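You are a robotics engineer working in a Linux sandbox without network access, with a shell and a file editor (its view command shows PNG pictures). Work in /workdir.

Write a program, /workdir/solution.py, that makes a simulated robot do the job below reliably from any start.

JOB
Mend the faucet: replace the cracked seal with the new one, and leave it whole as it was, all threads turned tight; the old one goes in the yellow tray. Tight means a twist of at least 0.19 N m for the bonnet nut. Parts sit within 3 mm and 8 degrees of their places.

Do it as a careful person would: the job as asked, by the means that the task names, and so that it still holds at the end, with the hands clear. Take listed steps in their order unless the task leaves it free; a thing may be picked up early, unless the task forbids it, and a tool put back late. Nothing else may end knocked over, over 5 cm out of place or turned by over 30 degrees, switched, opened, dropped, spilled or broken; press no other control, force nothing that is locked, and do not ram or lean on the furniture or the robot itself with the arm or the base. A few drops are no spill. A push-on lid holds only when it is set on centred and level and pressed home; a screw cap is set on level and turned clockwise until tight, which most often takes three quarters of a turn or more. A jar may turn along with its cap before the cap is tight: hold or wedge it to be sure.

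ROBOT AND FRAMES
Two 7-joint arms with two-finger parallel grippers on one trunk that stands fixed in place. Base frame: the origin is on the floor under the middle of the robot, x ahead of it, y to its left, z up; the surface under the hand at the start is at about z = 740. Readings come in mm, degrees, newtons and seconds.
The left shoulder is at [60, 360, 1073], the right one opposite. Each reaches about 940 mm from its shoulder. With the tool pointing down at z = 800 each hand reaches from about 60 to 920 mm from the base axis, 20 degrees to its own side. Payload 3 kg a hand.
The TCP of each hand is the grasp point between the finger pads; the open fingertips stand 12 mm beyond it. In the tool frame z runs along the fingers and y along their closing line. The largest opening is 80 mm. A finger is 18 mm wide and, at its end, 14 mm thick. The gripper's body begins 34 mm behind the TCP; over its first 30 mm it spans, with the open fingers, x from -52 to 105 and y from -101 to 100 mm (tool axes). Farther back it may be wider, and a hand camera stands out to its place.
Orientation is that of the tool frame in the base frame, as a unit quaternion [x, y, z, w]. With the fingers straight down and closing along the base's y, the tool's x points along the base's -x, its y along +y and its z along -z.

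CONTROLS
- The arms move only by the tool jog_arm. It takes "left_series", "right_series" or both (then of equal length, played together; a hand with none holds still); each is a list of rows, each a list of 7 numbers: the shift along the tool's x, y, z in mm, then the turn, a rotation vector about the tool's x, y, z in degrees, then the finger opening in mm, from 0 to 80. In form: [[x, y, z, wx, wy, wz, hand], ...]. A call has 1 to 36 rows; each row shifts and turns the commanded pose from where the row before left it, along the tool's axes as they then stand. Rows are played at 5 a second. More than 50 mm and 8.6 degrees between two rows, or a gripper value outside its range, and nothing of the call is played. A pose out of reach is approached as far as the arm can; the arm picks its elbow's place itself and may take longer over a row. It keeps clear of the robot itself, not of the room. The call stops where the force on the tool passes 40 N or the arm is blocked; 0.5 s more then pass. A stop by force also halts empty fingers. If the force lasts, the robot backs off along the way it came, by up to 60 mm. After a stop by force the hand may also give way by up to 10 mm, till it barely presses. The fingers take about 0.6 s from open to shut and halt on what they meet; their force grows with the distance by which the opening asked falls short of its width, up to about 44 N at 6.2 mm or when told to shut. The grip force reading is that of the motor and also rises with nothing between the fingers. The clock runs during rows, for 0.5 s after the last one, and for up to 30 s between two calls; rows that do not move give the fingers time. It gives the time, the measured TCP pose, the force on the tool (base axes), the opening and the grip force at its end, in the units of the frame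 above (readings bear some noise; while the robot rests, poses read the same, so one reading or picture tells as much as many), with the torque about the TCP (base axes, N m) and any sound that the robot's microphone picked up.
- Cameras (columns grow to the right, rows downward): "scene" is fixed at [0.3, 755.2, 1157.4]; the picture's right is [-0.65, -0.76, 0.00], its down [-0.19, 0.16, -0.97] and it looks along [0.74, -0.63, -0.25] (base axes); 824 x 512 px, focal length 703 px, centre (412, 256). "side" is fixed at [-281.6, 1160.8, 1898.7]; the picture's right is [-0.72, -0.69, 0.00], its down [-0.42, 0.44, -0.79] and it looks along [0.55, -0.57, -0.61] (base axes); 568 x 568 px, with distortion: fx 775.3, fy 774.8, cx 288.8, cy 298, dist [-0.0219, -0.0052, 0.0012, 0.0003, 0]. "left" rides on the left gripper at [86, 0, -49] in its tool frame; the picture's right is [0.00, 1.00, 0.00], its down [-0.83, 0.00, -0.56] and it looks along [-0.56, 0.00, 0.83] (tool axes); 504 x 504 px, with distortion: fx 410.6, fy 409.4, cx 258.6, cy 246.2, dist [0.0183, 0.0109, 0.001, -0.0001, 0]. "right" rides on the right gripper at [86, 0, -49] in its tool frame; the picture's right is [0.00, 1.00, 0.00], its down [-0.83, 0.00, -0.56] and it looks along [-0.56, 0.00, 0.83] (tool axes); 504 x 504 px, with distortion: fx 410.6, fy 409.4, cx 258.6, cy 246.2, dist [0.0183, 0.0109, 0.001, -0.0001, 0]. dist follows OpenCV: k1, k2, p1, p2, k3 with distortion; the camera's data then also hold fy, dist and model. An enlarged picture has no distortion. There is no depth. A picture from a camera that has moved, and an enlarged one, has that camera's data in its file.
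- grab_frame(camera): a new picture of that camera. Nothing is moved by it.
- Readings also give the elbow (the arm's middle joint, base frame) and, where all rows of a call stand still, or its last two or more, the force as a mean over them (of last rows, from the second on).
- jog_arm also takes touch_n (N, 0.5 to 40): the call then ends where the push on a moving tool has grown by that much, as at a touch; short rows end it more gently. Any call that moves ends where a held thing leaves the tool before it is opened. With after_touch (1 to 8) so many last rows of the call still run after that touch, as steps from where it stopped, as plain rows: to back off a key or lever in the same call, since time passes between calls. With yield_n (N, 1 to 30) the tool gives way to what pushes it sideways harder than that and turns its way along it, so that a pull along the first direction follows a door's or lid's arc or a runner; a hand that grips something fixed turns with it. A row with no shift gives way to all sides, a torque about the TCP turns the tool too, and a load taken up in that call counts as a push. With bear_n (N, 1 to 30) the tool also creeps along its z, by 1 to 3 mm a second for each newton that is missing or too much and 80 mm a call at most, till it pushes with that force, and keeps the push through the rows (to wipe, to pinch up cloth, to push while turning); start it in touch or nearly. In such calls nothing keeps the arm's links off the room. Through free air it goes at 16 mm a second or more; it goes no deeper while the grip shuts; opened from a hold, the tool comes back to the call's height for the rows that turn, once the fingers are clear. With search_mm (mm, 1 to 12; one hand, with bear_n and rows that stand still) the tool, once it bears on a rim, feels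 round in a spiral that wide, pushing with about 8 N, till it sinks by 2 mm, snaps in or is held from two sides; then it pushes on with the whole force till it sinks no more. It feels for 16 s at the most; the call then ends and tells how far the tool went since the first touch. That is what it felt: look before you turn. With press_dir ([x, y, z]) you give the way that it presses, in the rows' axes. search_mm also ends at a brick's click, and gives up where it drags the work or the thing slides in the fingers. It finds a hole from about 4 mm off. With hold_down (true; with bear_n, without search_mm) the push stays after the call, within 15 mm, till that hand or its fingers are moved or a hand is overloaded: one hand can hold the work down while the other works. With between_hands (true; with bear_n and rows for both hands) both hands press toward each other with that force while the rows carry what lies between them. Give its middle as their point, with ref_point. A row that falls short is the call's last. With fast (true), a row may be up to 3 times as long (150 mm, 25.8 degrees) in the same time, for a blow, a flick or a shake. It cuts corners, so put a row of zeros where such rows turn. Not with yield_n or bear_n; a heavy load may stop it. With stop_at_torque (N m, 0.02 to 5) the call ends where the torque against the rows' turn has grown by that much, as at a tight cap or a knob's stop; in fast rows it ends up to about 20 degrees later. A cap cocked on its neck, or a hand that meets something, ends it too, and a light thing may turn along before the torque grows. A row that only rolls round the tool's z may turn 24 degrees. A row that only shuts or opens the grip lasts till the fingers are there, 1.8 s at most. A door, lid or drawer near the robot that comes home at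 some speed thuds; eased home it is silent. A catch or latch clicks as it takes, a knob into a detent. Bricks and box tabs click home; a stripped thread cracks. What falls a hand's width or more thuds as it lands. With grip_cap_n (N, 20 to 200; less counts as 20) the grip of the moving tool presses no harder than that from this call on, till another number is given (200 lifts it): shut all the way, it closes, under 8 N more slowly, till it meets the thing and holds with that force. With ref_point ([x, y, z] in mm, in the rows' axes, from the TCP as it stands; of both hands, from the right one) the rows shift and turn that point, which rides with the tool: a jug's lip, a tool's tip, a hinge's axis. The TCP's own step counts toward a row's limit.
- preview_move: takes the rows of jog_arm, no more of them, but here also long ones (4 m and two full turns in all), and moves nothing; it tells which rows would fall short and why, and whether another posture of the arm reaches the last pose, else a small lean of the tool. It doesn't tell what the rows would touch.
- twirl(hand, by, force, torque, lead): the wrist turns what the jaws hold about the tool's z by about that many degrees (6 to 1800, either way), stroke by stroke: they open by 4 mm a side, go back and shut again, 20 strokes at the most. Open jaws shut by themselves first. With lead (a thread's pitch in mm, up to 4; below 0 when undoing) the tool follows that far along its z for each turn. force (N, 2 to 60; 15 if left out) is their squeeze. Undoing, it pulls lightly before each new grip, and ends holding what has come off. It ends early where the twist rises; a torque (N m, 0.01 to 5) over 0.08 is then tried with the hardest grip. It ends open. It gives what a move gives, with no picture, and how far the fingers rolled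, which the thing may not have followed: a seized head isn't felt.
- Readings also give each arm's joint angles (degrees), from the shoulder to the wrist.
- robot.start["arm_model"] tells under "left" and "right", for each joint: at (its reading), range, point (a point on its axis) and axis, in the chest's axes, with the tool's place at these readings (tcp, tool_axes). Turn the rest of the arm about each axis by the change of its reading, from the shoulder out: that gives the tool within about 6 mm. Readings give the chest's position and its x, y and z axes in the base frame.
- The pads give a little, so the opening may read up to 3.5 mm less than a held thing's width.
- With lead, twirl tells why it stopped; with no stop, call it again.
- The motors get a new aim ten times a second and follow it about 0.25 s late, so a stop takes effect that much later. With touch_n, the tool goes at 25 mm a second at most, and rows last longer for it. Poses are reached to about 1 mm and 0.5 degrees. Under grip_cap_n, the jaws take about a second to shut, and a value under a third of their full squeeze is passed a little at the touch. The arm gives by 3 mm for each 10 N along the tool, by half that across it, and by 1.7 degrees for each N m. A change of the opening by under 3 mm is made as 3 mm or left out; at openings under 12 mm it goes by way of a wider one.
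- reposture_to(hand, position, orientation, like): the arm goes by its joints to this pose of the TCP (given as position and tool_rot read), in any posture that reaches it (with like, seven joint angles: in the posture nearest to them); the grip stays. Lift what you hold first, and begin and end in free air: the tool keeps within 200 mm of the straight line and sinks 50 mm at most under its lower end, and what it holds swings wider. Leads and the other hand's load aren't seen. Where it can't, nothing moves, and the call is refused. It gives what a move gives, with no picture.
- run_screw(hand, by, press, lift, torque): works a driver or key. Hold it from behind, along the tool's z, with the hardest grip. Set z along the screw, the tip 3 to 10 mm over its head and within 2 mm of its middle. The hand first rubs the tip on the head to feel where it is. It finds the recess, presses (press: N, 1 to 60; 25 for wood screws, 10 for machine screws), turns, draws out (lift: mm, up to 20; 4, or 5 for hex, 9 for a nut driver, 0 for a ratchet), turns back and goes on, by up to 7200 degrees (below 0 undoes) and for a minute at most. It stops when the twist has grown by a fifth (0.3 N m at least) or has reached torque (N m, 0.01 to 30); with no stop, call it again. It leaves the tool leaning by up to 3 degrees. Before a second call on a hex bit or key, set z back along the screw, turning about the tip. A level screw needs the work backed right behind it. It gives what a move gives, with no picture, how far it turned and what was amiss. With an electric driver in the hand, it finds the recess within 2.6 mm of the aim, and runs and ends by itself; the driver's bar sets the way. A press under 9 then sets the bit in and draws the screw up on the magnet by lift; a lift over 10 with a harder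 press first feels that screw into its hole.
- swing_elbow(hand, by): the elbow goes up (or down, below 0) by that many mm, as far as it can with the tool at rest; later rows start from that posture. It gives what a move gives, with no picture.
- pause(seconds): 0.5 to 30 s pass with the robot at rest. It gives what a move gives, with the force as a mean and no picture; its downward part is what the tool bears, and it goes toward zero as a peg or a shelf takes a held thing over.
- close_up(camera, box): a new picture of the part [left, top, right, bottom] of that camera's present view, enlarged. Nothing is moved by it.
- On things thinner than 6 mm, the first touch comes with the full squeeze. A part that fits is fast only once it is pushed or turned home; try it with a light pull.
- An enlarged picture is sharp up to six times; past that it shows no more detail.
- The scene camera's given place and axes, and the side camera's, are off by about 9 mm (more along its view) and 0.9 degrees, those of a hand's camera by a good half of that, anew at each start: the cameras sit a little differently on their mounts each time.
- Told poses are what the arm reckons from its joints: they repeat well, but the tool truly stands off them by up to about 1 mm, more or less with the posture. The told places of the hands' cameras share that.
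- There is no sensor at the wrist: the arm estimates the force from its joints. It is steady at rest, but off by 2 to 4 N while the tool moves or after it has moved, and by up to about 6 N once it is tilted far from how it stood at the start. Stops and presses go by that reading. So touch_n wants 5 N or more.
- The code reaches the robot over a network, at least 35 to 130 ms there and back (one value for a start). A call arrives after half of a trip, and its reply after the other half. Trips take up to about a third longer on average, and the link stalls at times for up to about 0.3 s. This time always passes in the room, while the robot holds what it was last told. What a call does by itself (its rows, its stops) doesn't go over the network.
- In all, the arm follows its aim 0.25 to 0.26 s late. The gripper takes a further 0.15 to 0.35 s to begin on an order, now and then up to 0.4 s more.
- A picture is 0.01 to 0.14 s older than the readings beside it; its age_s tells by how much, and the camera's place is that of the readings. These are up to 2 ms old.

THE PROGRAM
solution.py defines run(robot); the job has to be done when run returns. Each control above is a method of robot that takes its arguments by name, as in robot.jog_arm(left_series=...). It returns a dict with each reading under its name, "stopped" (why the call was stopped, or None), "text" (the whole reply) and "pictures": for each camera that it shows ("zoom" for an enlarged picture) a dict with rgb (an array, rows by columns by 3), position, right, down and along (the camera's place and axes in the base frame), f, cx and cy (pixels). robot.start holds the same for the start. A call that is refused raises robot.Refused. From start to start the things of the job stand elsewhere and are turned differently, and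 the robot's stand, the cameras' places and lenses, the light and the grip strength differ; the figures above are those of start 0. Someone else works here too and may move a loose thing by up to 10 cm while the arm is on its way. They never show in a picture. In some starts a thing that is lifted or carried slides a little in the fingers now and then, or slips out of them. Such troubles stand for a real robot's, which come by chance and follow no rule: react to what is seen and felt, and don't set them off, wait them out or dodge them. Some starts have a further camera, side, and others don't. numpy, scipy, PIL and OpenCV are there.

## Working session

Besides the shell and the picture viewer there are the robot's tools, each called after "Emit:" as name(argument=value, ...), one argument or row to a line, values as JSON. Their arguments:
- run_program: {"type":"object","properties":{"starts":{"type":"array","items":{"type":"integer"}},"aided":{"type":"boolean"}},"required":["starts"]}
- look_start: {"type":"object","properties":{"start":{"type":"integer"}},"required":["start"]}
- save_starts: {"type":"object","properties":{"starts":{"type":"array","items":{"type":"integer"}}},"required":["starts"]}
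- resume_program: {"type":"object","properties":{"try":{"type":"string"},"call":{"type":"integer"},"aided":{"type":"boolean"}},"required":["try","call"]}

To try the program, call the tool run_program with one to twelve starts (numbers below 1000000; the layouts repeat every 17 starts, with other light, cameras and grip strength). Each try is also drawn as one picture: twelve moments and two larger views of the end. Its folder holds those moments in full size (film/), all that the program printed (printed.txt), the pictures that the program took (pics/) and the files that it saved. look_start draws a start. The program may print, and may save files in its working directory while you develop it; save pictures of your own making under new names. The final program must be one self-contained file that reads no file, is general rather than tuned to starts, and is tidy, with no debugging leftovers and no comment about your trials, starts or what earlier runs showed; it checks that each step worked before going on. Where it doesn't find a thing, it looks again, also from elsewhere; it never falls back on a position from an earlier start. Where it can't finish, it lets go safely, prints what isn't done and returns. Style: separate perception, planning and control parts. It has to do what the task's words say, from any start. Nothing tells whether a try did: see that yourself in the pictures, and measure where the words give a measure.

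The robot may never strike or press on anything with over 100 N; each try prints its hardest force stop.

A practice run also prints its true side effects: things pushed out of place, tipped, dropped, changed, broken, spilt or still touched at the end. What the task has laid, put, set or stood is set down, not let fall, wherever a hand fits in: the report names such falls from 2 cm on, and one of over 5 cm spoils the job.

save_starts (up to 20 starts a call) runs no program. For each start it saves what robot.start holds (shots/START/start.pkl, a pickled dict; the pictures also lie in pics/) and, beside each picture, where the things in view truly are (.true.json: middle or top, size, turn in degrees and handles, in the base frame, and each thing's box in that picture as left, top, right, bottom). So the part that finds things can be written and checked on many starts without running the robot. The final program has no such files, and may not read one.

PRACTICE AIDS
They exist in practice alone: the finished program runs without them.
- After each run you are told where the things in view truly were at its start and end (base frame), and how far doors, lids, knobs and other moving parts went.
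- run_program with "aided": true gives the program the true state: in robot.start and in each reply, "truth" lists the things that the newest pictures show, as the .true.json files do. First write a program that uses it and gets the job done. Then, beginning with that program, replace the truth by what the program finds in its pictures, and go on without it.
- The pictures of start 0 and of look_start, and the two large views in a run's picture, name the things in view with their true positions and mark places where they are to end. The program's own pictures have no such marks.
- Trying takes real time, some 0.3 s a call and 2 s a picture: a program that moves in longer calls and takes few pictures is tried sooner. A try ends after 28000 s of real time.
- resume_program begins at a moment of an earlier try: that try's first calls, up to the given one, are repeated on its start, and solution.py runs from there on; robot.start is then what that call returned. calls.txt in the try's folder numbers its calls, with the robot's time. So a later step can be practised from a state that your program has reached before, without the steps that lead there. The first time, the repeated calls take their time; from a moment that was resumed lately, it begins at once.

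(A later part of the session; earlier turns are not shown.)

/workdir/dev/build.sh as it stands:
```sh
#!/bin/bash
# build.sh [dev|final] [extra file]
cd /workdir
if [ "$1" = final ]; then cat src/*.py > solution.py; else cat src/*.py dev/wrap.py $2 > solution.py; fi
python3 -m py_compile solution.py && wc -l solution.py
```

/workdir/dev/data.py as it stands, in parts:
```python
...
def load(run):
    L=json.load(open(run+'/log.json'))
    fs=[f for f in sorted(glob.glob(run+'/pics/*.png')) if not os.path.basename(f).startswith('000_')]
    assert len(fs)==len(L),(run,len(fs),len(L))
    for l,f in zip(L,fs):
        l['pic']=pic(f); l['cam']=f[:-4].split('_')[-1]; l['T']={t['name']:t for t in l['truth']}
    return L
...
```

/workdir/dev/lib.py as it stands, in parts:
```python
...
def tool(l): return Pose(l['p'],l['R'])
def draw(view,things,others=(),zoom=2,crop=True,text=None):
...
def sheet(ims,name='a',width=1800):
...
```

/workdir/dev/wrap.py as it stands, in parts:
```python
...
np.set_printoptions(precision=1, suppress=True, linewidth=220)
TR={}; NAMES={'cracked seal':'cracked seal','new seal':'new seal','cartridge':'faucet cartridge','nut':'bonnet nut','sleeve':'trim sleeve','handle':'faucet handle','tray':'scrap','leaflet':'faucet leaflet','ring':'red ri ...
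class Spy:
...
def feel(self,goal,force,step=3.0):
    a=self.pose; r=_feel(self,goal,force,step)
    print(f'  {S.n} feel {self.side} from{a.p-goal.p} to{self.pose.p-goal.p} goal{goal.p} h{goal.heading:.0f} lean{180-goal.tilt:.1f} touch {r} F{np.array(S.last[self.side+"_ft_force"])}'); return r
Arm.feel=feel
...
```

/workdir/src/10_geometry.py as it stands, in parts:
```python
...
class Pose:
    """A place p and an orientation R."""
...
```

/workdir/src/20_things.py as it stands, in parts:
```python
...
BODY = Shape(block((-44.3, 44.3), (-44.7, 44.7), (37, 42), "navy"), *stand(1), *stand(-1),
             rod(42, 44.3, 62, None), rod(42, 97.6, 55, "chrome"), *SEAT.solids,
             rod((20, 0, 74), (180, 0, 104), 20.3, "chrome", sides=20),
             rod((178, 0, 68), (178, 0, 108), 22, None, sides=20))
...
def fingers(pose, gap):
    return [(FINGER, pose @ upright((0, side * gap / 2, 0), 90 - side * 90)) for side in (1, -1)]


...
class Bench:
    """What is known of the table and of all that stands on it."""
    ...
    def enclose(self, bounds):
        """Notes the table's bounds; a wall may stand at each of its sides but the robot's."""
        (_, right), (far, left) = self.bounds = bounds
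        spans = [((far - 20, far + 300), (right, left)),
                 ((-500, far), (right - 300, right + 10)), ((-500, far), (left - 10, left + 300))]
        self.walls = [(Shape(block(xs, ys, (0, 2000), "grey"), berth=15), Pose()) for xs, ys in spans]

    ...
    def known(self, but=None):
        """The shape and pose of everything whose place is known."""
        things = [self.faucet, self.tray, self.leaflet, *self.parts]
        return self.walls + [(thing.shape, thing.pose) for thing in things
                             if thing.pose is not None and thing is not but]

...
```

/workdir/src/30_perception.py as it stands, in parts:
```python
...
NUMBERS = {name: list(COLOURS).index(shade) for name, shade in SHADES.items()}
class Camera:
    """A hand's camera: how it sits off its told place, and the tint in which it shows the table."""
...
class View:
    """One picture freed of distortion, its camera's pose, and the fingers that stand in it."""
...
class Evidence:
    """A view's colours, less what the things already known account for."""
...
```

```bash
cd /workdir; cat src/60_* src/70_*; cat dev/pr.sh
```

```text
class Skills:
    """Looking for things, taking them and setting them down, each with its checks."""

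    SEEN, HELD = 0.25, 0.35

    def __init__(self, robot):
        self.robot, self.bench = robot, Bench()
        left, right = Reach(robot.start, "left"), Reach(robot.start, "right")
        self.left = Arm(robot, "left", Planner(self.bench, left, right))
        self.right = Arm(robot, "right", Planner(self.bench, right, left))
        self.arms, self.busy = (self.left, self.right), self.left

    def go(self, arm, goal, gap=None):
        """Sends one arm to the goal, with the other at rest."""
        if self.busy is not arm:
            self.busy.travel(self.busy.reach.rest, 80)
            self.busy = arm
        arm.travel(goal, gap)

    def look_from(self, arm, pose):
        self.go(arm, pose, 80)
        return arm.look()

    def lookouts(self):
        """High poses from which the hands together see the whole table, then others at a slant."""
        middle = (self.left.reach.rest.p + self.right.reach.rest.p) / 2
        yield self.right, self.right.reach.rest
        yield self.left, self.left.reach.rest
        yield self.left, tool_pose(middle + (80, 40, 0), 180, 14)
        for side, across, ahead in product((0, 70, -70), (140, 420, -140, -420), (-80, 280)):
            arm = self.left if across > 0 else self.right
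            pose = arm.plan.viewpoint(Pose(middle + (ahead, across, 0)).at_height(TABLE).p, side, [520])
            if pose:
                yield arm, pose

    def close_looks(self, target, count):
        """So many views of the target from near by, from different sides."""
        choices = ((arm, arm.plan.viewpoint(target, side, (230, 330))) for arm, side in product(self.arms, fanned(60)))
        return [self.look_from(*choice) for choice in islice((choice for choice in choices if choice[1]), count)]

    def find(self, thing, near=None):
        """Searches for a thing, first near a place, then all over; a close look has to bear it out."""
        def views():
            yield from self.close_looks(Pose(near).at_height(TABLE).p, 1) if near is not None else ()
            yield from (self.look_from(arm, pose) for arm, pose in self.lookouts())

        thing.pose = None
        for view in views():
            pose, score = identify([view], thing, self.bench.known(), self.bench.bounds + [(-80, 0), (0, 0)])
            if score > self.SEEN / 2:
                place = pose.carry(thing.shape.middle)
                close = self.close_looks(place, 2) or [view]
                pose, score = identify(close, thing, self.bench.known(), place[:2] + [(-60, -60), (60, 60)])
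                if score > self.SEEN * 1.3:
                    thing.pose = pose
                    return
        raise Trouble(f"the {thing.name} is nowhere to be seen")

    def measure(self, arm, part):
        """Looks at a part from where the hand is; returns by how much its known place had to change."""
        known, before = self.bench.known(but=part), part.pose
        if part.fitted:
            pose, score = fit_stacked(arm.look(), part, self.bench.faucet.pose @ part.seat, known)
        else:
            pose, score = track(arm.look(), part, known)
        if score < self.SEEN:
            part.lose(part.middle)
            raise Trouble(f"the {part.name} is not where it should be")
        part.pose = pose
        return np.linalg.norm(pose.p - before.p)

    def check_hold(self, arm):
        """Looks how the part now sits in the fingers; returns the view."""
        (part, held), view = arm.load, arm.look()
        pose, score = fit_held(view, part, arm.pose @ held, self.bench.known())
        if score < self.HELD or arm.width < part.width - 6:
            raise Trouble(f"the {part.name} is not in the fingers as it should be")
        arm.load = part, arm.pose.inverse() @ pose
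        return view

    def reach_for(self, arm, part, choose):
        """Brings the open fingers round a part; choose gives the grasp for its present pose.
        A loose part has to be seen twice in the same place, since someone may be moving it."""
        choice = choose()
        for looks in range(6):
            if choice is None:
                break
            self.go(arm, backed(choice[0]), choice[1])
            steady = self.measure(arm, part) < 1.5 and looks > 0 or part.fitted
            choice = choose()
            if choice and steady and backed(choice[0]).near(arm.aim, 5, 20):
                self.go(arm, backed(choice[0], HOVER - 10), choice[1])
                if arm.feel(choice[0], 8, step=5):
                    raise Trouble(f"the fingers touched something on their way to the {part.name}")
                return
        raise Trouble(f"the {part.name} offers no steady grasp")

    def take(self, arm, part):
        """Closes the fingers on the part and eases it off what it rests or sticks on."""
        held = arm.pose.inverse() @ part.pose
        if abs(arm.grip(part.squeeze) - part.width + 1) > 4:
            arm.grip(min(part.width + 22, 80))
            raise Trouble(f"the fingers did not close on the {part.name}")
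        arm.load, part.pose, part.fitted = (part, held), None, False
        stopped = arm.play(arm.reach.path([arm.aim, arm.aim.raised(16)], 2))
        if stopped:
            raise Trouble(stopped)
        self.check_hold(arm)

    def let_go(self, arm, gap):
        """Opens the fingers and backs off; the part is taken to stay where it was."""
        part, held = arm.load
        part.pose, arm.load, arm.aim = arm.pose @ held, None, arm.pose
        arm.grip(gap)
        arm.move(backed(arm.aim), step=12)

    def set_down(self, arm, choose, check=None):
        """Lowers the load till it touches and lets go; choose gives the placing for the present hold."""
        part, choice = arm.load[0], choose()
        for _ in range(4):
            if choice is None:
                break
            self.go(arm, choice[0].raised(25))
            view = self.check_hold(arm)
            if check:
                check(view)
            choice = choose()
            if choice and choice[0].raised(25).near(arm.aim, 8, 10):
                tool, gap = choice
                arm.move(tool.raised(10), step=8)
                if arm.feel(tool.raised(-5), 6, step=2) and arm.pose.p[2] > tool.p[2] + 6:
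                    raise Trouble(f"something is under the {part.name}")
                self.let_go(arm, gap)
                part.pose = part.settled(part.pose, TABLE + 4.5 * self.bench.in_tray(part))
                self.measure(arm, part)
                return
        raise Trouble(f"there is no place for the {part.name}")

    def park(self, arm, taker, standing=True):
        self.set_down(arm, lambda: arm.plan.parking(arm.load, arm.aim.heading, taker.plan, standing))

    def put_aside(self, arm):
        """Empties a hand whose hold is in doubt; what it held has to be looked for afresh."""
        part = arm.load[0]
        if arm.grip(0) > 3:
            with suppress(Trouble):
                self.check_hold(arm)
            choice = (arm.plan.parking(arm.load, arm.aim.heading, self.left.plan)
                      or arm.plan.parking(arm.load, arm.aim.heading, self.left.plan, standing=False))
            if choice:
                self.go(arm, choice[0].raised(30))
            arm.feel(arm.aim.at_height(TABLE + 12), 6)
        self.let_go(arm, 80)
        part.lose(part.middle)


# ----------------------------------------------------------------------- job

class Job(Skills):
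    """The repair, step by step; each step is tried again from what is then seen if it goes wrong."""

    ATTEMPTS = 8

    def survey(self):
        """Finds the things on the table, and how each camera sits, from the look of the faucet."""
        bench, lookouts = self.bench, self.lookouts()
        shots = [(arm, self.look_from(arm, pose)) for arm, pose in islice(lookouts, 3)]
        bench.enclose(table_bounds([view for _, view in shots]))

        def spot(thing):
            while True:
                known = bench.known(but=thing)
                thing.pose, score = identify([view for _, view in shots], thing, known, bench.bounds)
                if score > self.SEEN:
                    return
                thing.pose = None
                arm, pose = next(lookouts, (None, None))
                if arm is None:
                    raise Trouble(f"the {thing.name} is nowhere to be seen")
                shots.append((arm, self.look_from(arm, pose)))

        spot(bench.whole)
        self.place_faucet(bench.whole.pose)
        spot(bench.leaflet)
        for arm, slack in ((self.left, 10.0), (self.right, 0.5)):
            self.calibrate(arm, [view for owner, view in shots if owner is arm], slack)
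        for thing in (bench.leaflet, bench.tray, bench.new_seal):
            spot(thing)

    def place_faucet(self, pose):
        bench = self.bench
        bench.faucet.pose = upright(pose.at_height(TABLE).p, pose.heading)
        for part in (bench.old_seal, bench.cartridge, bench.nut, bench.sleeve, bench.handle):
            bench.fit(part)

    def calibrate(self, arm, views, slack):
        """Looks at the faucet from several sides till the camera's mount accounts for all the views."""
        faucet = self.bench.faucet
        sides = (60, 0, -60, -120, -170) if arm is self.left else (-60, 0, 60)
        for offset in (0, -25, 20):
            poses = [arm.plan.viewpoint(faucet.pose.carry(UP * 140), side + offset, (240, 300, 380)) for side in sides]
            views += [self.look_from(arm, pose) for pose in poses if pose]
            mount, pose, support = calibrate(views, self.bench.whole.shape, faucet.pose, slack)
            if support > 0.5 and len(views) > len(sides) - 1:
                arm.camera.mount = mount
                if arm is self.left:
                    self.place_faucet(pose)
                return
        raise Trouble(f"the {arm.side} camera's pictures of the faucet do not agree")

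    def reach_plainly(self, arm, part):
        self.reach_for(arm, part, lambda: next(arm.plan.grasps(part, part.pose, plain=True), None))

    def make_ready(self, part, taker):
        """Moves and turns a part, by either hand, till the taker has a plain grasp of it."""
        def choose():
            return next(((grasp, gap) for grasp, gap in arm.plan.grasps(part, part.pose) if arm.plan.parking(
                (part, grasp.inverse() @ part.pose), grasp.heading, taker.plan, standing)), None)

        for _ in range(4):
            if any(taker.plan.grasps(part, part.pose, plain=True)):
                return
            for standing, arm in product((True, False), self.arms):
                if choose():
                    self.reach_for(arm, part, choose)
                    self.take(arm, part)
                    self.park(arm, taker, standing)
                    break
        raise Trouble(f"neither hand can get hold of the {part.name}")

    def take_off(self, part):
        if part.fitted:
            self.reach_plainly(self.left, part)
            if part is self.bench.nut:
                self.unscrew(self.left, part)
            self.take(self.left, part)
            self.park(self.left, self.left)

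    def unscrew(self, arm, nut):
        for _ in range(4):
            if "off" in arm.twirl(by=-1800, force=30, lead=-1.5):
                nut.pose = upright(arm.pose.p - UP * nut.grips[0], arm.pose.heading)
                return
        raise Trouble("the nut does not come off")

    def discard(self, seal):
        """Lays the cracked seal in the tray, with the hand that reaches it."""
        def check(view):
            tray.pose, score = track(view, tray, self.bench.known(but=tray) + [(seal.shape, arm.pose @ arm.load[1])])
            if score < self.SEEN:
                tray.pose = None
                raise Trouble("the tray is not where it was")

        tray = self.bench.tray
        if tray.pose is None:
            self.find(tray)
        load = seal, tool_pose(UP * seal.grips[0], 0).inverse()
        arm = next((arm for arm in self.arms if arm.plan.discarding(load)), None)
        if arm is None:
            raise Trouble("neither hand reaches the tray")
        self.make_ready(seal, arm)
        self.reach_plainly(arm, seal)
        self.take(arm, seal)
        self.set_down(arm, lambda: arm.plan.discarding(arm.load), check)
        if not self.bench.in_tray(seal):
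            raise Trouble("the cracked seal missed the tray")

    def insert(self, arm, part, leeway):
        """Lowers the held part onto its seat, till it stands no more than the leeway proud of it."""
        bench = self.bench
        for attempt in range(4):
            seating = arm.plan.seating(arm.load)
            entry = arm.plan.clear_of(seating, arm.width, arm.load).p[2] - seating.p[2]
            if part is bench.new_seal:
                self.go(arm, seating.raised(HOVER))
                hidden = [(part.shape, arm.pose @ arm.load[1])]
                pose, score = fit_outline([arm.look()], SEAT, bench.faucet.pose, (1, 1, 0.3, 0.05, 0.05, 0.3), hidden)
                bench.faucet.pose = upright(pose.at_height(TABLE).p, pose.heading) if score > self.HELD else bench.faucet.pose
            self.go(arm, arm.plan.seating(arm.load).raised(entry + 4))
            self.check_hold(arm)
            seating = arm.plan.seating(arm.load)
            arm.move(seating.raised(entry), step=4)
            arm.move(seating.raised(entry - 4), step=2)
            arm.feel(seating.raised(-4), 7)
            if arm.pose.p[2] - seating.p[2] < leeway:
                part.fitted = True
                return
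            arm.move(arm.aim.raised(10), step=5)
        raise Trouble(f"the {part.name} does not go in")

    def tighten(self, arm):
        for _ in range(4):
            if "torque asked for" in arm.twirl(by=1800, force=20, lead=1.5, torque=0.4):
                return
        raise Trouble("the nut does not turn tight")

    def press_home(self, arm, part, force):
        """Presses on the top of a part with the fingertips."""
        top = tool_pose(part.pose.carry(UP * (part.shape.high[2] + 12)), self.bench.faucet.pose.heading)
        self.go(arm, top.raised(8), part.width - 26)
        arm.feel(top.raised(-20), force)
        arm.move(top.raised(25), step=12)
        self.measure(arm, part)

    def put_on(self, part):
        arm, bench = self.left, self.bench
        self.make_ready(part, arm)
        self.reach_plainly(arm, part)
        self.take(arm, part)
        self.insert(arm, part, {bench.nut: 9, bench.sleeve: 9, bench.new_seal: 4}.get(part, 3))
        if part is bench.nut:
            self.tighten(arm)
        self.let_go(arm, min(part.width + 22, 80))
        if part is bench.nut:
            self.go(arm, backed(tool_pose(bench.faucet.pose.carry(UP * 163), bench.faucet.pose.heading)))
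        self.measure(arm, part)
        if part is bench.sleeve:
            self.press_home(arm, part, 30)
        if not bench.seated(part):
            raise Trouble(f"the {part.name} does not sit right")

    def regain(self):
        """Empties the hands and finds what was lost."""
        for arm in self.arms:
            if arm.load:
                self.put_aside(arm)
        for part in self.bench.parts:
            if part.lost_near is not None:
                self.find(part, part.lost_near)
                part.lost_near = None

    def persist(self, step, *parts):
        for attempts_left in reversed(range(self.ATTEMPTS)):
            try:
                self.regain()
                return step(*parts)
            except (Trouble, self.robot.Refused) as trouble:
                if not attempts_left:
                    raise
                print(f"Trying again: {trouble}")

    def steps(self):
        bench = self.bench
        yield "look over the table", self.survey
        for part in (bench.handle, bench.sleeve, bench.nut, bench.cartridge):
            yield f"take off the {part.name}", self.take_off, part
        yield "lay the cracked seal in the tray", self.discard, bench.old_seal
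        for part in (bench.new_seal, bench.cartridge, bench.nut, bench.sleeve, bench.handle):
            yield f"put on the {part.name}", self.put_on, part

    def stand_clear(self):
        for arm in self.arms:
            with suppress(Trouble, self.robot.Refused):
                if arm.load:
                    self.put_aside(arm)
        with suppress(Trouble, self.robot.Refused):
            self.busy.travel(self.busy.reach.rest, 80)


def run(robot):
    job = Job(robot)
    steps = list(job.steps())
    try:
        while steps:
            job.persist(*steps[0][1:])
            steps.pop(0)
        print("The faucet is mended.")
    except (Trouble, robot.Refused) as trouble:
        print(f"Stopped: {trouble}. Not done: {', '.join(step[0] for step in steps)}.")
    finally:
        job.stand_clear()
#!/bin/bash
cd /workdir; for d in $(ls -d runs/* | tail -${1:-1}); do echo "== $d $(tail -1 $d/calls.txt)"; grep -v '^\s*$' $d/printed.txt | cut -c1-${W:-200}; done
```

```bash
cd /workdir; sed -i "s/'ring':'red ring'/'ring':'pressure ring'/" dev/wrap.py; python3 - <<'E'
import json,glob
f=sorted(glob.glob('shots/0/pics/*.true.json'))
for x in f[:1]:
    print(json.dumps(json.load(open(x)),indent=0)[:1500].replace('\n',' '))
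import pickle
for r in sorted(glob.glob('runs/034_*'))[:1]:
    L=json.load(open(r+'/log.json'))
    names=set()
    for l in L:
        for t in l.get('truth',[]): names.add(t['name'])
    print(names)
E
dev/build.sh dev
```

```text
{ "time_s": 0.0, "things": [ { "name": "new seal", "centre": [ 674.0, -53.0, 744.0 ], "size": [ 34.0, 34.0, 9.0 ], "yaw": -175.0, "tilt": 0, "foot_top_z": [ 740.0, 749.0 ], "box": [ 0, 164, 33, 192 ] }, { "name": "faucet handle", "centre": [ 670.0, 107.0, 936.0 ], "size": [ 112.0, 40.0, 35.0 ], "yaw": -90.0, "tilt": 4, "foot_top_z": [ 914.0, 958.0 ], "box": [ 26, 238, 161, 287 ] }, { "name": "trim sleeve", "centre": [ 670.0, 70.0, 879.0 ], "size": [ 56.0, 56.0, 81.0 ], "yaw": -90.0, "tilt": 0, "foot_top_z": [ 838.0, 919.0 ], "box": [ 31, 188, 117, 260 ] }, { "name": "scrap", "top": [ 900.0, -78.0, 744.0 ], "size": [ 124.0, 94.0 ], "yaw": -87.0 } ] }
{'faucet leaflet', 'faucet handle', 'cracked seal', 'faucet cartridge', 'pressure ring', 'bonnet nut', 'yellow tray', 'new seal', 'scrap', 'trim sleeve'}
1444 solution.py
```

Emit:
run_program(
  starts=[0],
  aided=true,
)

```text
start 0: the program ran to its end; ended at 460 s after 167 calls; force stops 0; side effects: none; picture: runs/037_start0/film.png
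truly, at the start (base frame, mm): new seal middle [674.0, -53.0, 744.0], turned -175.0 degrees; faucet handle middle [670.0, 107.0, 936.0], turned -90.0 degrees; trim sleeve middle [670.0, 70.0, 879.0], turned -90.0 degrees; scrap top [900.0, -78.0, 744.0], turned -87.0 degrees
truly, at the end (base frame, mm): new seal middle [674.0, -53.0, 744.0], turned -175.0 degrees; faucet cartridge middle [670.0, 70.0, 899.0], turned -90.0 degrees; pressure ring middle [669.0, 70.0, 900.0], turned -90.0 degrees; faucet handle middle [530.0, -30.0, 751.0], turned 90.0 degrees; bonnet nut middle [670.0, 70.0, 876.0], turned -90.0 degrees; trim sleeve middle [670.0, 70.0, 880.0], turned 89.0 degrees; scrap top [900.0, -78.0, 744.0], turned -87.0 degrees
```

```bash
cd /workdir; W=220 dev/pr.sh
```

```text
== runs/037_start0 167 459.8 s jog_arm
STEP survey  call 0 t0 cpu1
  8 identify faucet s0.61 at[665.7  67.7 739.2] h89.9 t0.4 6s
  8 identify leaflet s0.00 none 0s
  10 identify leaflet s0.00 none 0s
  12 identify leaflet s0.00 none 0s
  14 identify leaflet s0.00 none 0s
  16 identify leaflet s0.48 at[784.6 411.1 739.6] h6.3 t0.4 ERR[-2.2 -2.  -0.9] yaw-90 tilt0 8s
  26 calibrate n11 [-1.8  4.  -0.9] [0.1 0.4 0. ] F[669.1  70.3 740. ] 89.9 s0.60
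  33 calibrate n4 [-3.5  2.8 -1.2] [-0.3  0.4  0.6] F[670.4  69.1 740. ] 89.9 s0.65
  33 identify leaflet s0.00 none 0s
  35 identify leaflet s0.00 none 1s
  37 identify leaflet s0.00 none 1s
  39 identify leaflet s0.00 none 1s
  41 identify leaflet s0.00 none 1s
  44 identify leaflet s0.00 none 1s
  46 identify leaflet s0.00 none 1s
  48 identify leaflet s0.00 none 1s
  50 identify leaflet s0.25 at[811.9 417.2 742.2] h169.9 t0.1 ERR[25.6  4.1  1.7] yaw74 tilt0 16s
  53 identify leaflet s0.25 at[811.9 417.2 742.2] h169.9 t0.1 17s
  55 identify leaflet s0.45 at[786.4 413.9 742.2] h-173.9 t0.1 18s
  55 identify tray s0.61 at[900.3 -77.4 740.3] h92.7 t0.2 20s
  55 identify new seal s0.74 at[674.3 -52.7 739.7] h5.3 t0.0 ERR[0.3 0.4 0.3] yaw0 tilt0 42s
STEP take_off handle call 55 t166 cpu160
  58 fit_stacked handle s0.79 at[669.6  70.3 920.3] h89.9 t3.8 ERR[-0.2  0.4 -0.1] yaw-0 tilt4 off[ 0.3 -0.5 -0. ][ 0.3 -0.3  0.1] merit0.16 0s
  60 feel left from[-0.6  0.3 35.5] to[-0.2 -0.2 -0.2] goal[669.7  71.2 935.3] h90 lean180.0 touch False F[1.  0.5 1.1]
  63 fit_held handle s0.78 at[668.8  69.8 936.7] h89.8 t4.3 ERR[-1.   0.2 -1.1] yaw-0 tilt4 moved[-0.7 -0.8 -0.3][-0.5 -0.1 -0.2] 0s
   heard 65 ['heard: thud']
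   stopped 65 jog_arm stopped in row 12 (left hand): the held thing left the tool; the commanded pose is now the measured one
Trying again: stopped in row 12 (left hand): the held thing left the tool; the commanded pose is now the measured one
  70 identify handle s0.00 none 0s
  73 identify handle s0.31 at[537.5 -79.7 761.3] h78.3 t92.6 ERR[ -2.8 -11.2   4.2] yaw168 tilt174 3s
  78 identify handle s0.27 at[537.2   9.  761.6] h-72.4 t87.4 ERR[ 0.9 -0.4  5.4] yaw18 tilt174 5s
  80 identify handle s0.39 at[528.7   9.9 767.8] h-89.1 t175.8 ERR[0.1 2.8 1.1] yaw1 tilt174 2s
  84 identify handle s0.24 at[516.3  12.8 763.6] h-105.4 t89.1 ERR[-5.9  3.8  5.9] yaw-15 tilt174 5s
  86 identify handle s0.24 at[545.7  10.9 760.7] h-79.9 t92.1 ERR[4.2 2.6 4.2] yaw10 tilt174 4s
  90 identify handle s0.65 at[529.4   6.8 767.2] h-90.4 t173.6 ERR[-0.  -0.9  2. ] yaw-0 tilt174 5s
STEP take_off sleeve call 90 t278 cpu188
  92 fit_stacked sleeve s0.68 at[669.8  70.  839.2] h88.9 t0.2 ERR[-0.2 -0.1  0.4] yaw-0 tilt0 off[-0.3 -0.8  1.2][-0.1 -0.1 -1. ] merit0.15 0s
  94 feel left from[-0.7 -0.1 35.6] to[-0.2 -0.9  0.2] goal[669.7  69.8 914.7] h90 lean180.0 touch False F[ 1.2 -0.7 -0.6]
   heard 96 ['heard: pop']
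  97 fit_held sleeve s0.68 at[669.   70.  854.8] h90.1 t0.2 ERR[0.  0.1 0.9] yaw0 tilt0 moved[-1.3  0.2 -0.2][0.  0.4 1.2] 0s
   stopped 98 jog_arm stopped in row 6 (left hand): the held thing left the tool; the commanded pose is now the measured one
Trying again: stopped in row 6 (left hand): the held thing left the tool; the commanded pose is now the measured one
  103 identify sleeve s0.00 none 0s
  106 identify sleeve s0.00 none 0s
  109 identify sleeve s0.03 at[339.3  24.4 740.1] h-10.0 t0.0 ERR[-330.7  -45.6  -99.8] yaw-0 tilt0 2s
  111 identify sleeve s0.01 at[688.   88.1 740. ] h-9.8 t0.0 ERR[ 18.   18.1 -99.8] yaw0 tilt0 2s
  113 identify sleeve s0.00 none 0s
  115 identify sleeve s0.00 none 0s
  117 identify sleeve s0.00 none 0s
  119 identify sleeve s0.00 none 0s
  122 identify sleeve s0.00 none 0s
  124 identify sleeve s0.00 none 0s
  126 identify sleeve s0.00 none 0s
  128 identify sleeve s0.00 none 0s
  131 identify sleeve s0.01 at[ 337.6 -207.   769.5] h-163.6 t92.4 ERR[-294.3 -264.7 -112.2] yaw0 tilt0 2s
  133 identify sleeve s0.07 at[663.9 152.8 768.2] h174.3 t90.4 ERR[  32.4   71.2 -112.1] yaw0 tilt0 2s
  135 identify sleeve s0.18 at[211.6 339.9 766.6] h-104.1 t87.8 ERR[-460.2  229.9 -111.8] yaw-0 tilt0 3s
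  139 identify sleeve s0.26 at[214.7 288.2 740.2] h-4.4 t0.0 ERR[-455.3  218.2  -99.6] yaw-0 tilt0 5s
  142 identify sleeve s0.00 none 0s
  145 identify sleeve s0.18 at[218.5 -94.  820.3] h5.9 t180.0 ERR[-451.5 -164.   -99.8] yaw-0 tilt0 3s
  150 identify sleeve s0.33 at[144.1   8.2 769.7] h94.9 t91.0 ERR[-522.1 -101.8 -110.9] yaw-0 tilt0 5s
STEP take_off nut call 150 t413 cpu219
  152 fit_stacked nut s0.33 at[669.2  71.1 854. ] h76.7 t2.0 ERR[-0.6  0.  10.5] yaw-13 tilt0 off[ 0.9 -0.2 10. ][  0.5  -2.  -13.2] merit-0.42 1s
  154 fit_stacked nut s0.32 at[668.7  71.  853.3] h76.8 t2.1 ERR[-0.5  0.1  9.7] yaw-13 tilt0 off[0.7 0.4 9.3][  1.6  -1.4 -13.1] merit-0.42 1s
  156 feel left from[ 0.4  0.7 34.9] to[ 0.4 -0.1 -0.1] goal[670.1  69.4 912.2] h107 lean180.0 touch False F[ 1.1 -0.2  1.2]
   stopped 157 twirl it has come off its thread and is still held
Trying again: the fingers did not close on the nut
Trying again: the left hand has no free way to its goal
Trying again: the left hand has no free way to its goal
Trying again: the left hand has no free way to its goal
Trying again: the left hand has no free way to its goal
Trying again: the left hand has no free way to its goal
Trying again: the left hand has no free way to its goal
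Stopped: the left hand has no free way to its goal. Not done: take off the nut, take off the cartridge, lay the cracked seal in the tray, put on the new seal, put on the cartridge, put on the nut, put on the sleeve, put 
END calls 167 t460 cpu227 elbow-436.1
```

View /workdir/runs/037_start0/film.png

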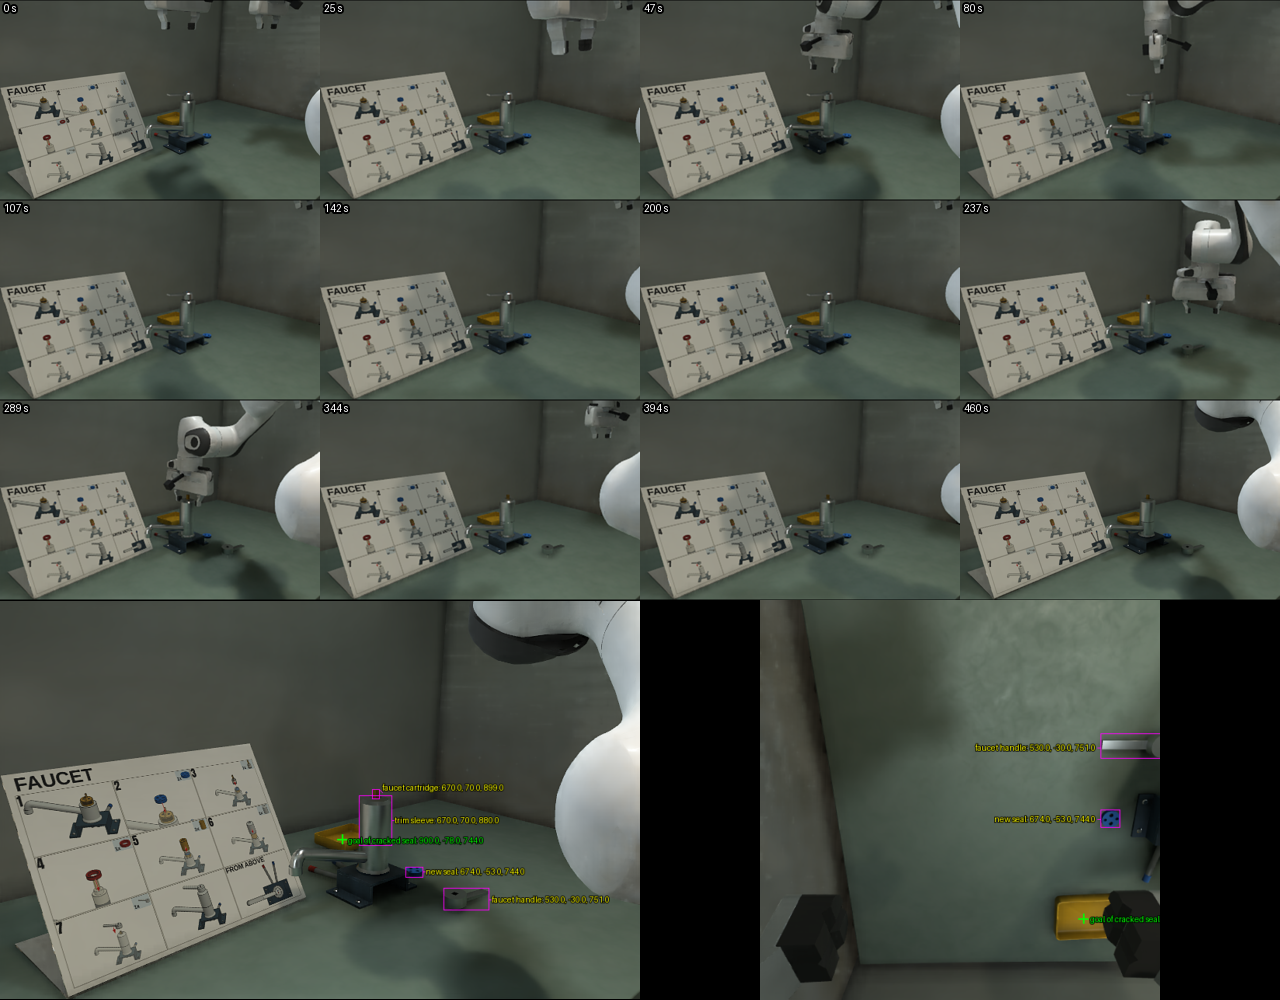

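```bash
cd /workdir; cat dev/data.py dev/lib.py; cat runs/037_start0/calls.txt | head -70; ls runs/037_start0/pics | head -20; python3 -c "
import pickle; s=pickle.load(open('runs/037_start0/state_055.pkl','rb')); print(s['bounds'])"
```

```text
"""dataset loader (dev only)"""
import json,glob,os,re
import numpy as np
from PIL import Image
def pic(png):
    d=json.load(open(png[:-4]+'.json'))
    d['rgb']=np.array(Image.open(png).convert('RGB')); d['file']=png
    return d
def load(run):
    L=json.load(open(run+'/log.json'))
    fs=[f for f in sorted(glob.glob(run+'/pics/*.png')) if not os.path.basename(f).startswith('000_')]
    assert len(fs)==len(L),(run,len(fs),len(L))
    for l,f in zip(L,fs):
        l['pic']=pic(f); l['cam']=f[:-4].split('_')[-1]; l['T']={t['name']:t for t in l['truth']}
    return L
RUNS=sorted(glob.glob('/workdir/runs/034_start*'))
import sys; sys.path.insert(0,'/workdir/dev')
from data import *
import pickle,vw,time
for f in sorted(glob.glob('/workdir/src/[1-3]*.py')): exec(compile(open(f).read(),f,'exec'))
np.set_printoptions(precision=2, suppress=True, linewidth=200)
MOUNT=pickle.load(open('/workdir/dev/mounts.pkl','rb'))
def mount(r): x=MOUNT[r]; return Pose(x[:3],turn(x[3:]))
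def tool(l): return Pose(l['p'],l['R'])
def draw(view,things,others=(),zoom=2,crop=True,text=None):
    im=(255*((np.exp(view.image)-30).clip(0,255)/255)**0.65).astype(np.uint8)
    im=cv2.resize(im,None,fx=zoom,fy=zoom,interpolation=cv2.INTER_CUBIC); allp=[]
    for shape,pose in things:
        o=Outline(view,shape,pose,[t for t in things if t[0] is not shape]+list(others),0.5)
        px=view.project(pose.carry(o.points))[0]; m=np.abs(o.misses(pose)); allp.append(px)
        for p,w,k in zip(px,o.weights,m):
            q=(p+0.5)*zoom-0.5
            cv2.circle(im,(int(q[0]*8),int(q[1]*8)),6,(0,255,0) if w>0.4 and k<2.5 else (255,0,255),-1,cv2.LINE_AA,3)
    allp=np.vstack(allp) if allp else []
    if crop and len(allp):
        a=((allp.min(0)-12)*zoom).clip(0).astype(int); b=((allp.max(0)+12)*zoom).astype(int); im=im[a[1]:b[1],a[0]:b[0]]
    im=np.ascontiguousarray(im)
    if text: cv2.putText(im,text,(2,12),0,0.45,(255,255,0),1)
    return Image.fromarray(im)
def sheet(ims,name='a',width=1800):
    rows=[[]]; 
    for i in ims:
        if sum(k.size[0] for k in rows[-1])+i.size[0]>width: rows.append([])
        rows[-1].append(i)
    M=Image.new('RGB',(width,sum(max(k.size[1] for k in r) for r in rows if r))); y=0
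    for r in rows:
        x=0
        for k in r: M.paste(k,(x,y)); x+=k.size[0]
        if r: y+=max(k.size[1] for k in r)
    M.save(f'/workdir/v/{name}.png')
1 1.8 s jog_arm
2 3.8 s jog_arm
3 3.9 s grab_frame
4 4.9 s jog_arm
5 5.7 s jog_arm
6 5.8 s grab_frame
7 8.6 s jog_arm
8 8.7 s grab_frame
9 18.2 s jog_arm
10 18.3 s grab_frame
11 21.6 s jog_arm
12 21.7 s grab_frame
13 25.4 s jog_arm
14 25.4 s grab_frame
15 29.0 s jog_arm
16 29.0 s grab_frame
17 40.5 s jog_arm
18 40.5 s grab_frame
19 43.6 s jog_arm
20 43.7 s grab_frame
21 46.6 s jog_arm
22 46.7 s grab_frame
23 49.8 s jog_arm
24 49.8 s grab_frame
25 52.5 s jog_arm
26 52.5 s grab_frame
27 72.7 s jog_arm
28 76.6 s jog_arm
29 76.7 s grab_frame
30 79.7 s jog_arm
31 79.8 s grab_frame
32 82.8 s jog_arm
33 82.9 s grab_frame
34 92.3 s jog_arm
35 92.3 s grab_frame
36 95.9 s jog_arm
37 96.0 s grab_frame
38 100.0 s jog_arm
39 100.1 s grab_frame
40 104.1 s jog_arm
41 104.2 s grab_frame
42 106.9 s jog_arm
43 109.9 s jog_arm
44 110.0 s grab_frame
45 114.3 s jog_arm
46 114.4 s grab_frame
47 118.5 s jog_arm
48 118.6 s grab_frame
49 122.5 s jog_arm
50 122.6 s grab_frame
51 141.9 s jog_arm
52 146.2 s jog_arm
53 146.3 s grab_frame
54 166.4 s jog_arm
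55 166.5 s grab_frame
56 200.3 s jog_arm
57 204.3 s jog_arm
58 204.4 s grab_frame
59 206.0 s jog_arm
60 208.4 s jog_arm
61 209.8 s jog_arm
62 212.4 s jog_arm
63 212.4 s grab_frame
64 213.8 s jog_arm
65 216.8 s jog_arm
66 217.8 s jog_arm
67 219.6 s jog_arm
68 221.2 s jog_arm
69 224.0 s jog_arm
70 224.1 s grab_frame
000_left.json
000_left.png
000_right.json
000_right.png
000_scene.json
000_scene.png
000_side.json
000_side.png
003_right.json
003_right.png
007_left.json
007_left.png
009_left.json
009_left.png
012_left.json
012_left.png
014_left.json
014_left.png
017_left.json
017_left.png
[[ 300. -575.]
 [1030.  700.]]
```

```bash
cd /workdir; cat > dev/t_l.py <<'E'
from lib import *
L=load('/workdir/runs/037_start0')
st=pickle.load(open('/workdir/runs/037_start0/state_055.pkl','rb'))
cams={s:Camera() for s in ('left','right')}
views=[View(l['pic'],cams[l['cam']],fingers(tool(l),l['gap'])) for l in L[:7]]
b=Bench(); b.enclose(st['bounds']); b.faucet.pose=Pose(*st['poses']['faucet'])
ims=[]
for v in views[:4]:
    e=Evidence(v,b.known())
    ims.append(draw(v,[(BODY,b.faucet.pose)],zoom=1,crop=False).resize((440,440)))
for v in views[:4]:
    e=Evidence(v,b.known())
    ims.append(Image.fromarray(np.uint8((e.maps[NUMBERS['grey']]+1)*127)).convert('RGB').resize((440,440)))
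sheet(ims)
E
cd dev; python3 t_l.py
```

```text
(no output)
```

View /workdir/v/a.png

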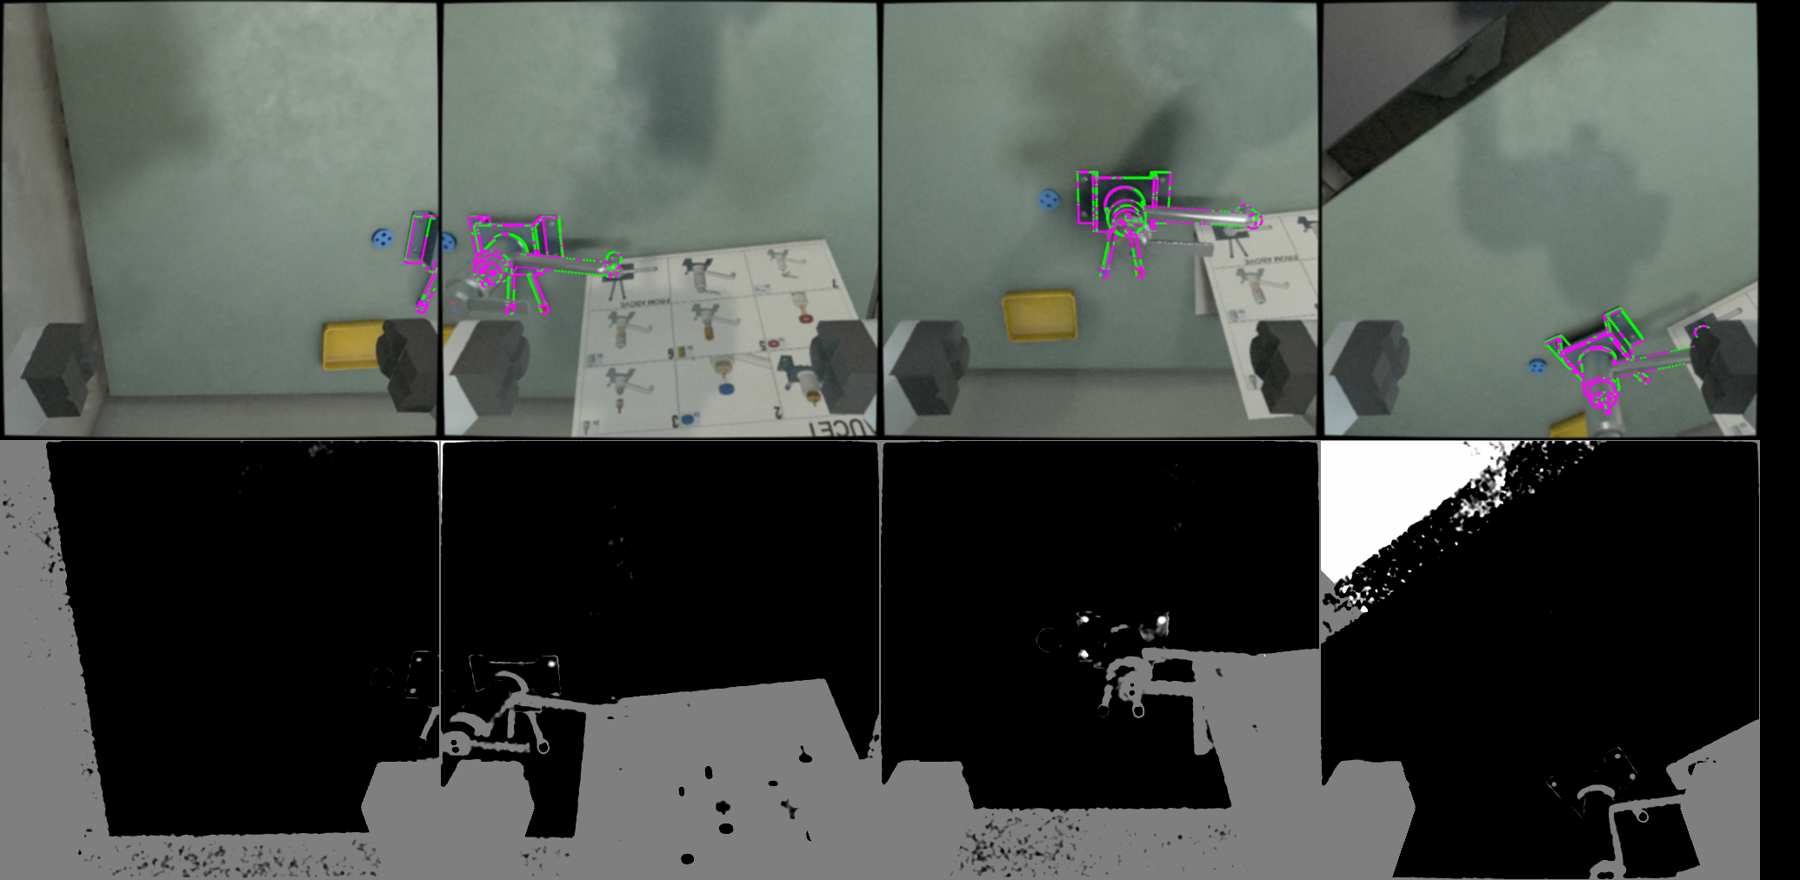

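```bash
cd /workdir; sed -i 's/block(xs, ys, (0, 2000), "grey")/block(xs, ys, (TABLE, 2000), "grey")/' src/20_things.py; sed -i 's/lean{180-goal.tilt:.1f}/lean{np.linalg.norm(swing(-UP,goal.R[:,2])):.1f}/' dev/wrap.py; dev/build.sh dev
```

```text
1444 solution.py
```

Emit:
run_program(
  starts=[2,3],
  aided=true,
)

```text
start 2: the program ran to its end; ended at 1106 s after 311 calls; force stops 0; side effects: none; picture: runs/038_start2/film.png
truly, at the start (base frame, mm): new seal middle [646.0, -20.0, 744.0], turned 36.0 degrees; faucet handle middle [720.0, 157.0, 936.0], turned -90.0 degrees; trim sleeve middle [720.0, 120.0, 879.0], turned -90.0 degrees; scrap top [757.0, -102.0, 744.0], turned -171.0 degrees; yellow tray middle [757.0, -102.0, 752.0], turned -171.0 degrees
truly, at the end (base frame, mm): new seal middle [646.0, -20.0, 744.0], turned 36.0 degrees; faucet cartridge middle [511.0, -29.0, 774.0], turned -90.0 degrees; pressure ring middle [511.0, -30.0, 775.0], turned -90.0 degrees; faucet handle middle [540.0, 150.0, 757.0], turned -90.0 degrees; bonnet nut middle [420.0, 239.0, 773.0], turned -12.0 degrees; trim sleeve middle [570.0, 332.0, 780.0], turned -90.0 degrees; cracked seal middle [423.0, 56.0, 744.0], turned -49.0 degrees; scrap top [757.0, -102.0, 744.0], turned -171.0 degrees

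start 3: the program ran to its end; ended at 339 s after 91 calls; force stops 0; side effects: mx bonnet is still touched; picture: runs/038_start3/film.png
truly, at the start (base frame, mm): new seal middle [623.0, -60.0, 744.0], turned -166.0 degrees; faucet handle middle [670.0, 107.0, 936.0], turned -90.0 degrees; trim sleeve middle [670.0, 70.0, 879.0], turned -90.0 degrees; scrap top [808.0, -88.0, 744.0], turned -152.0 degrees
truly, at the end (base frame, mm): new seal middle [623.0, -60.0, 744.0], turned -166.0 degrees; faucet cartridge middle [670.0, 70.0, 899.0], turned -90.0 degrees; pressure ring middle [669.0, 70.0, 900.0], turned -90.0 degrees; faucet handle middle [511.0, 114.0, 757.0], turned -90.0 degrees; bonnet nut middle [668.0, 71.0, 1267.0], turned -99.0 degrees; trim sleeve middle [542.0, 295.0, 780.0], turned -90.0 degrees; cracked seal middle [670.0, 70.0, 860.0], turned -90.0 degrees; scrap top [808.0, -88.0, 744.0], turned -152.0 degrees
```

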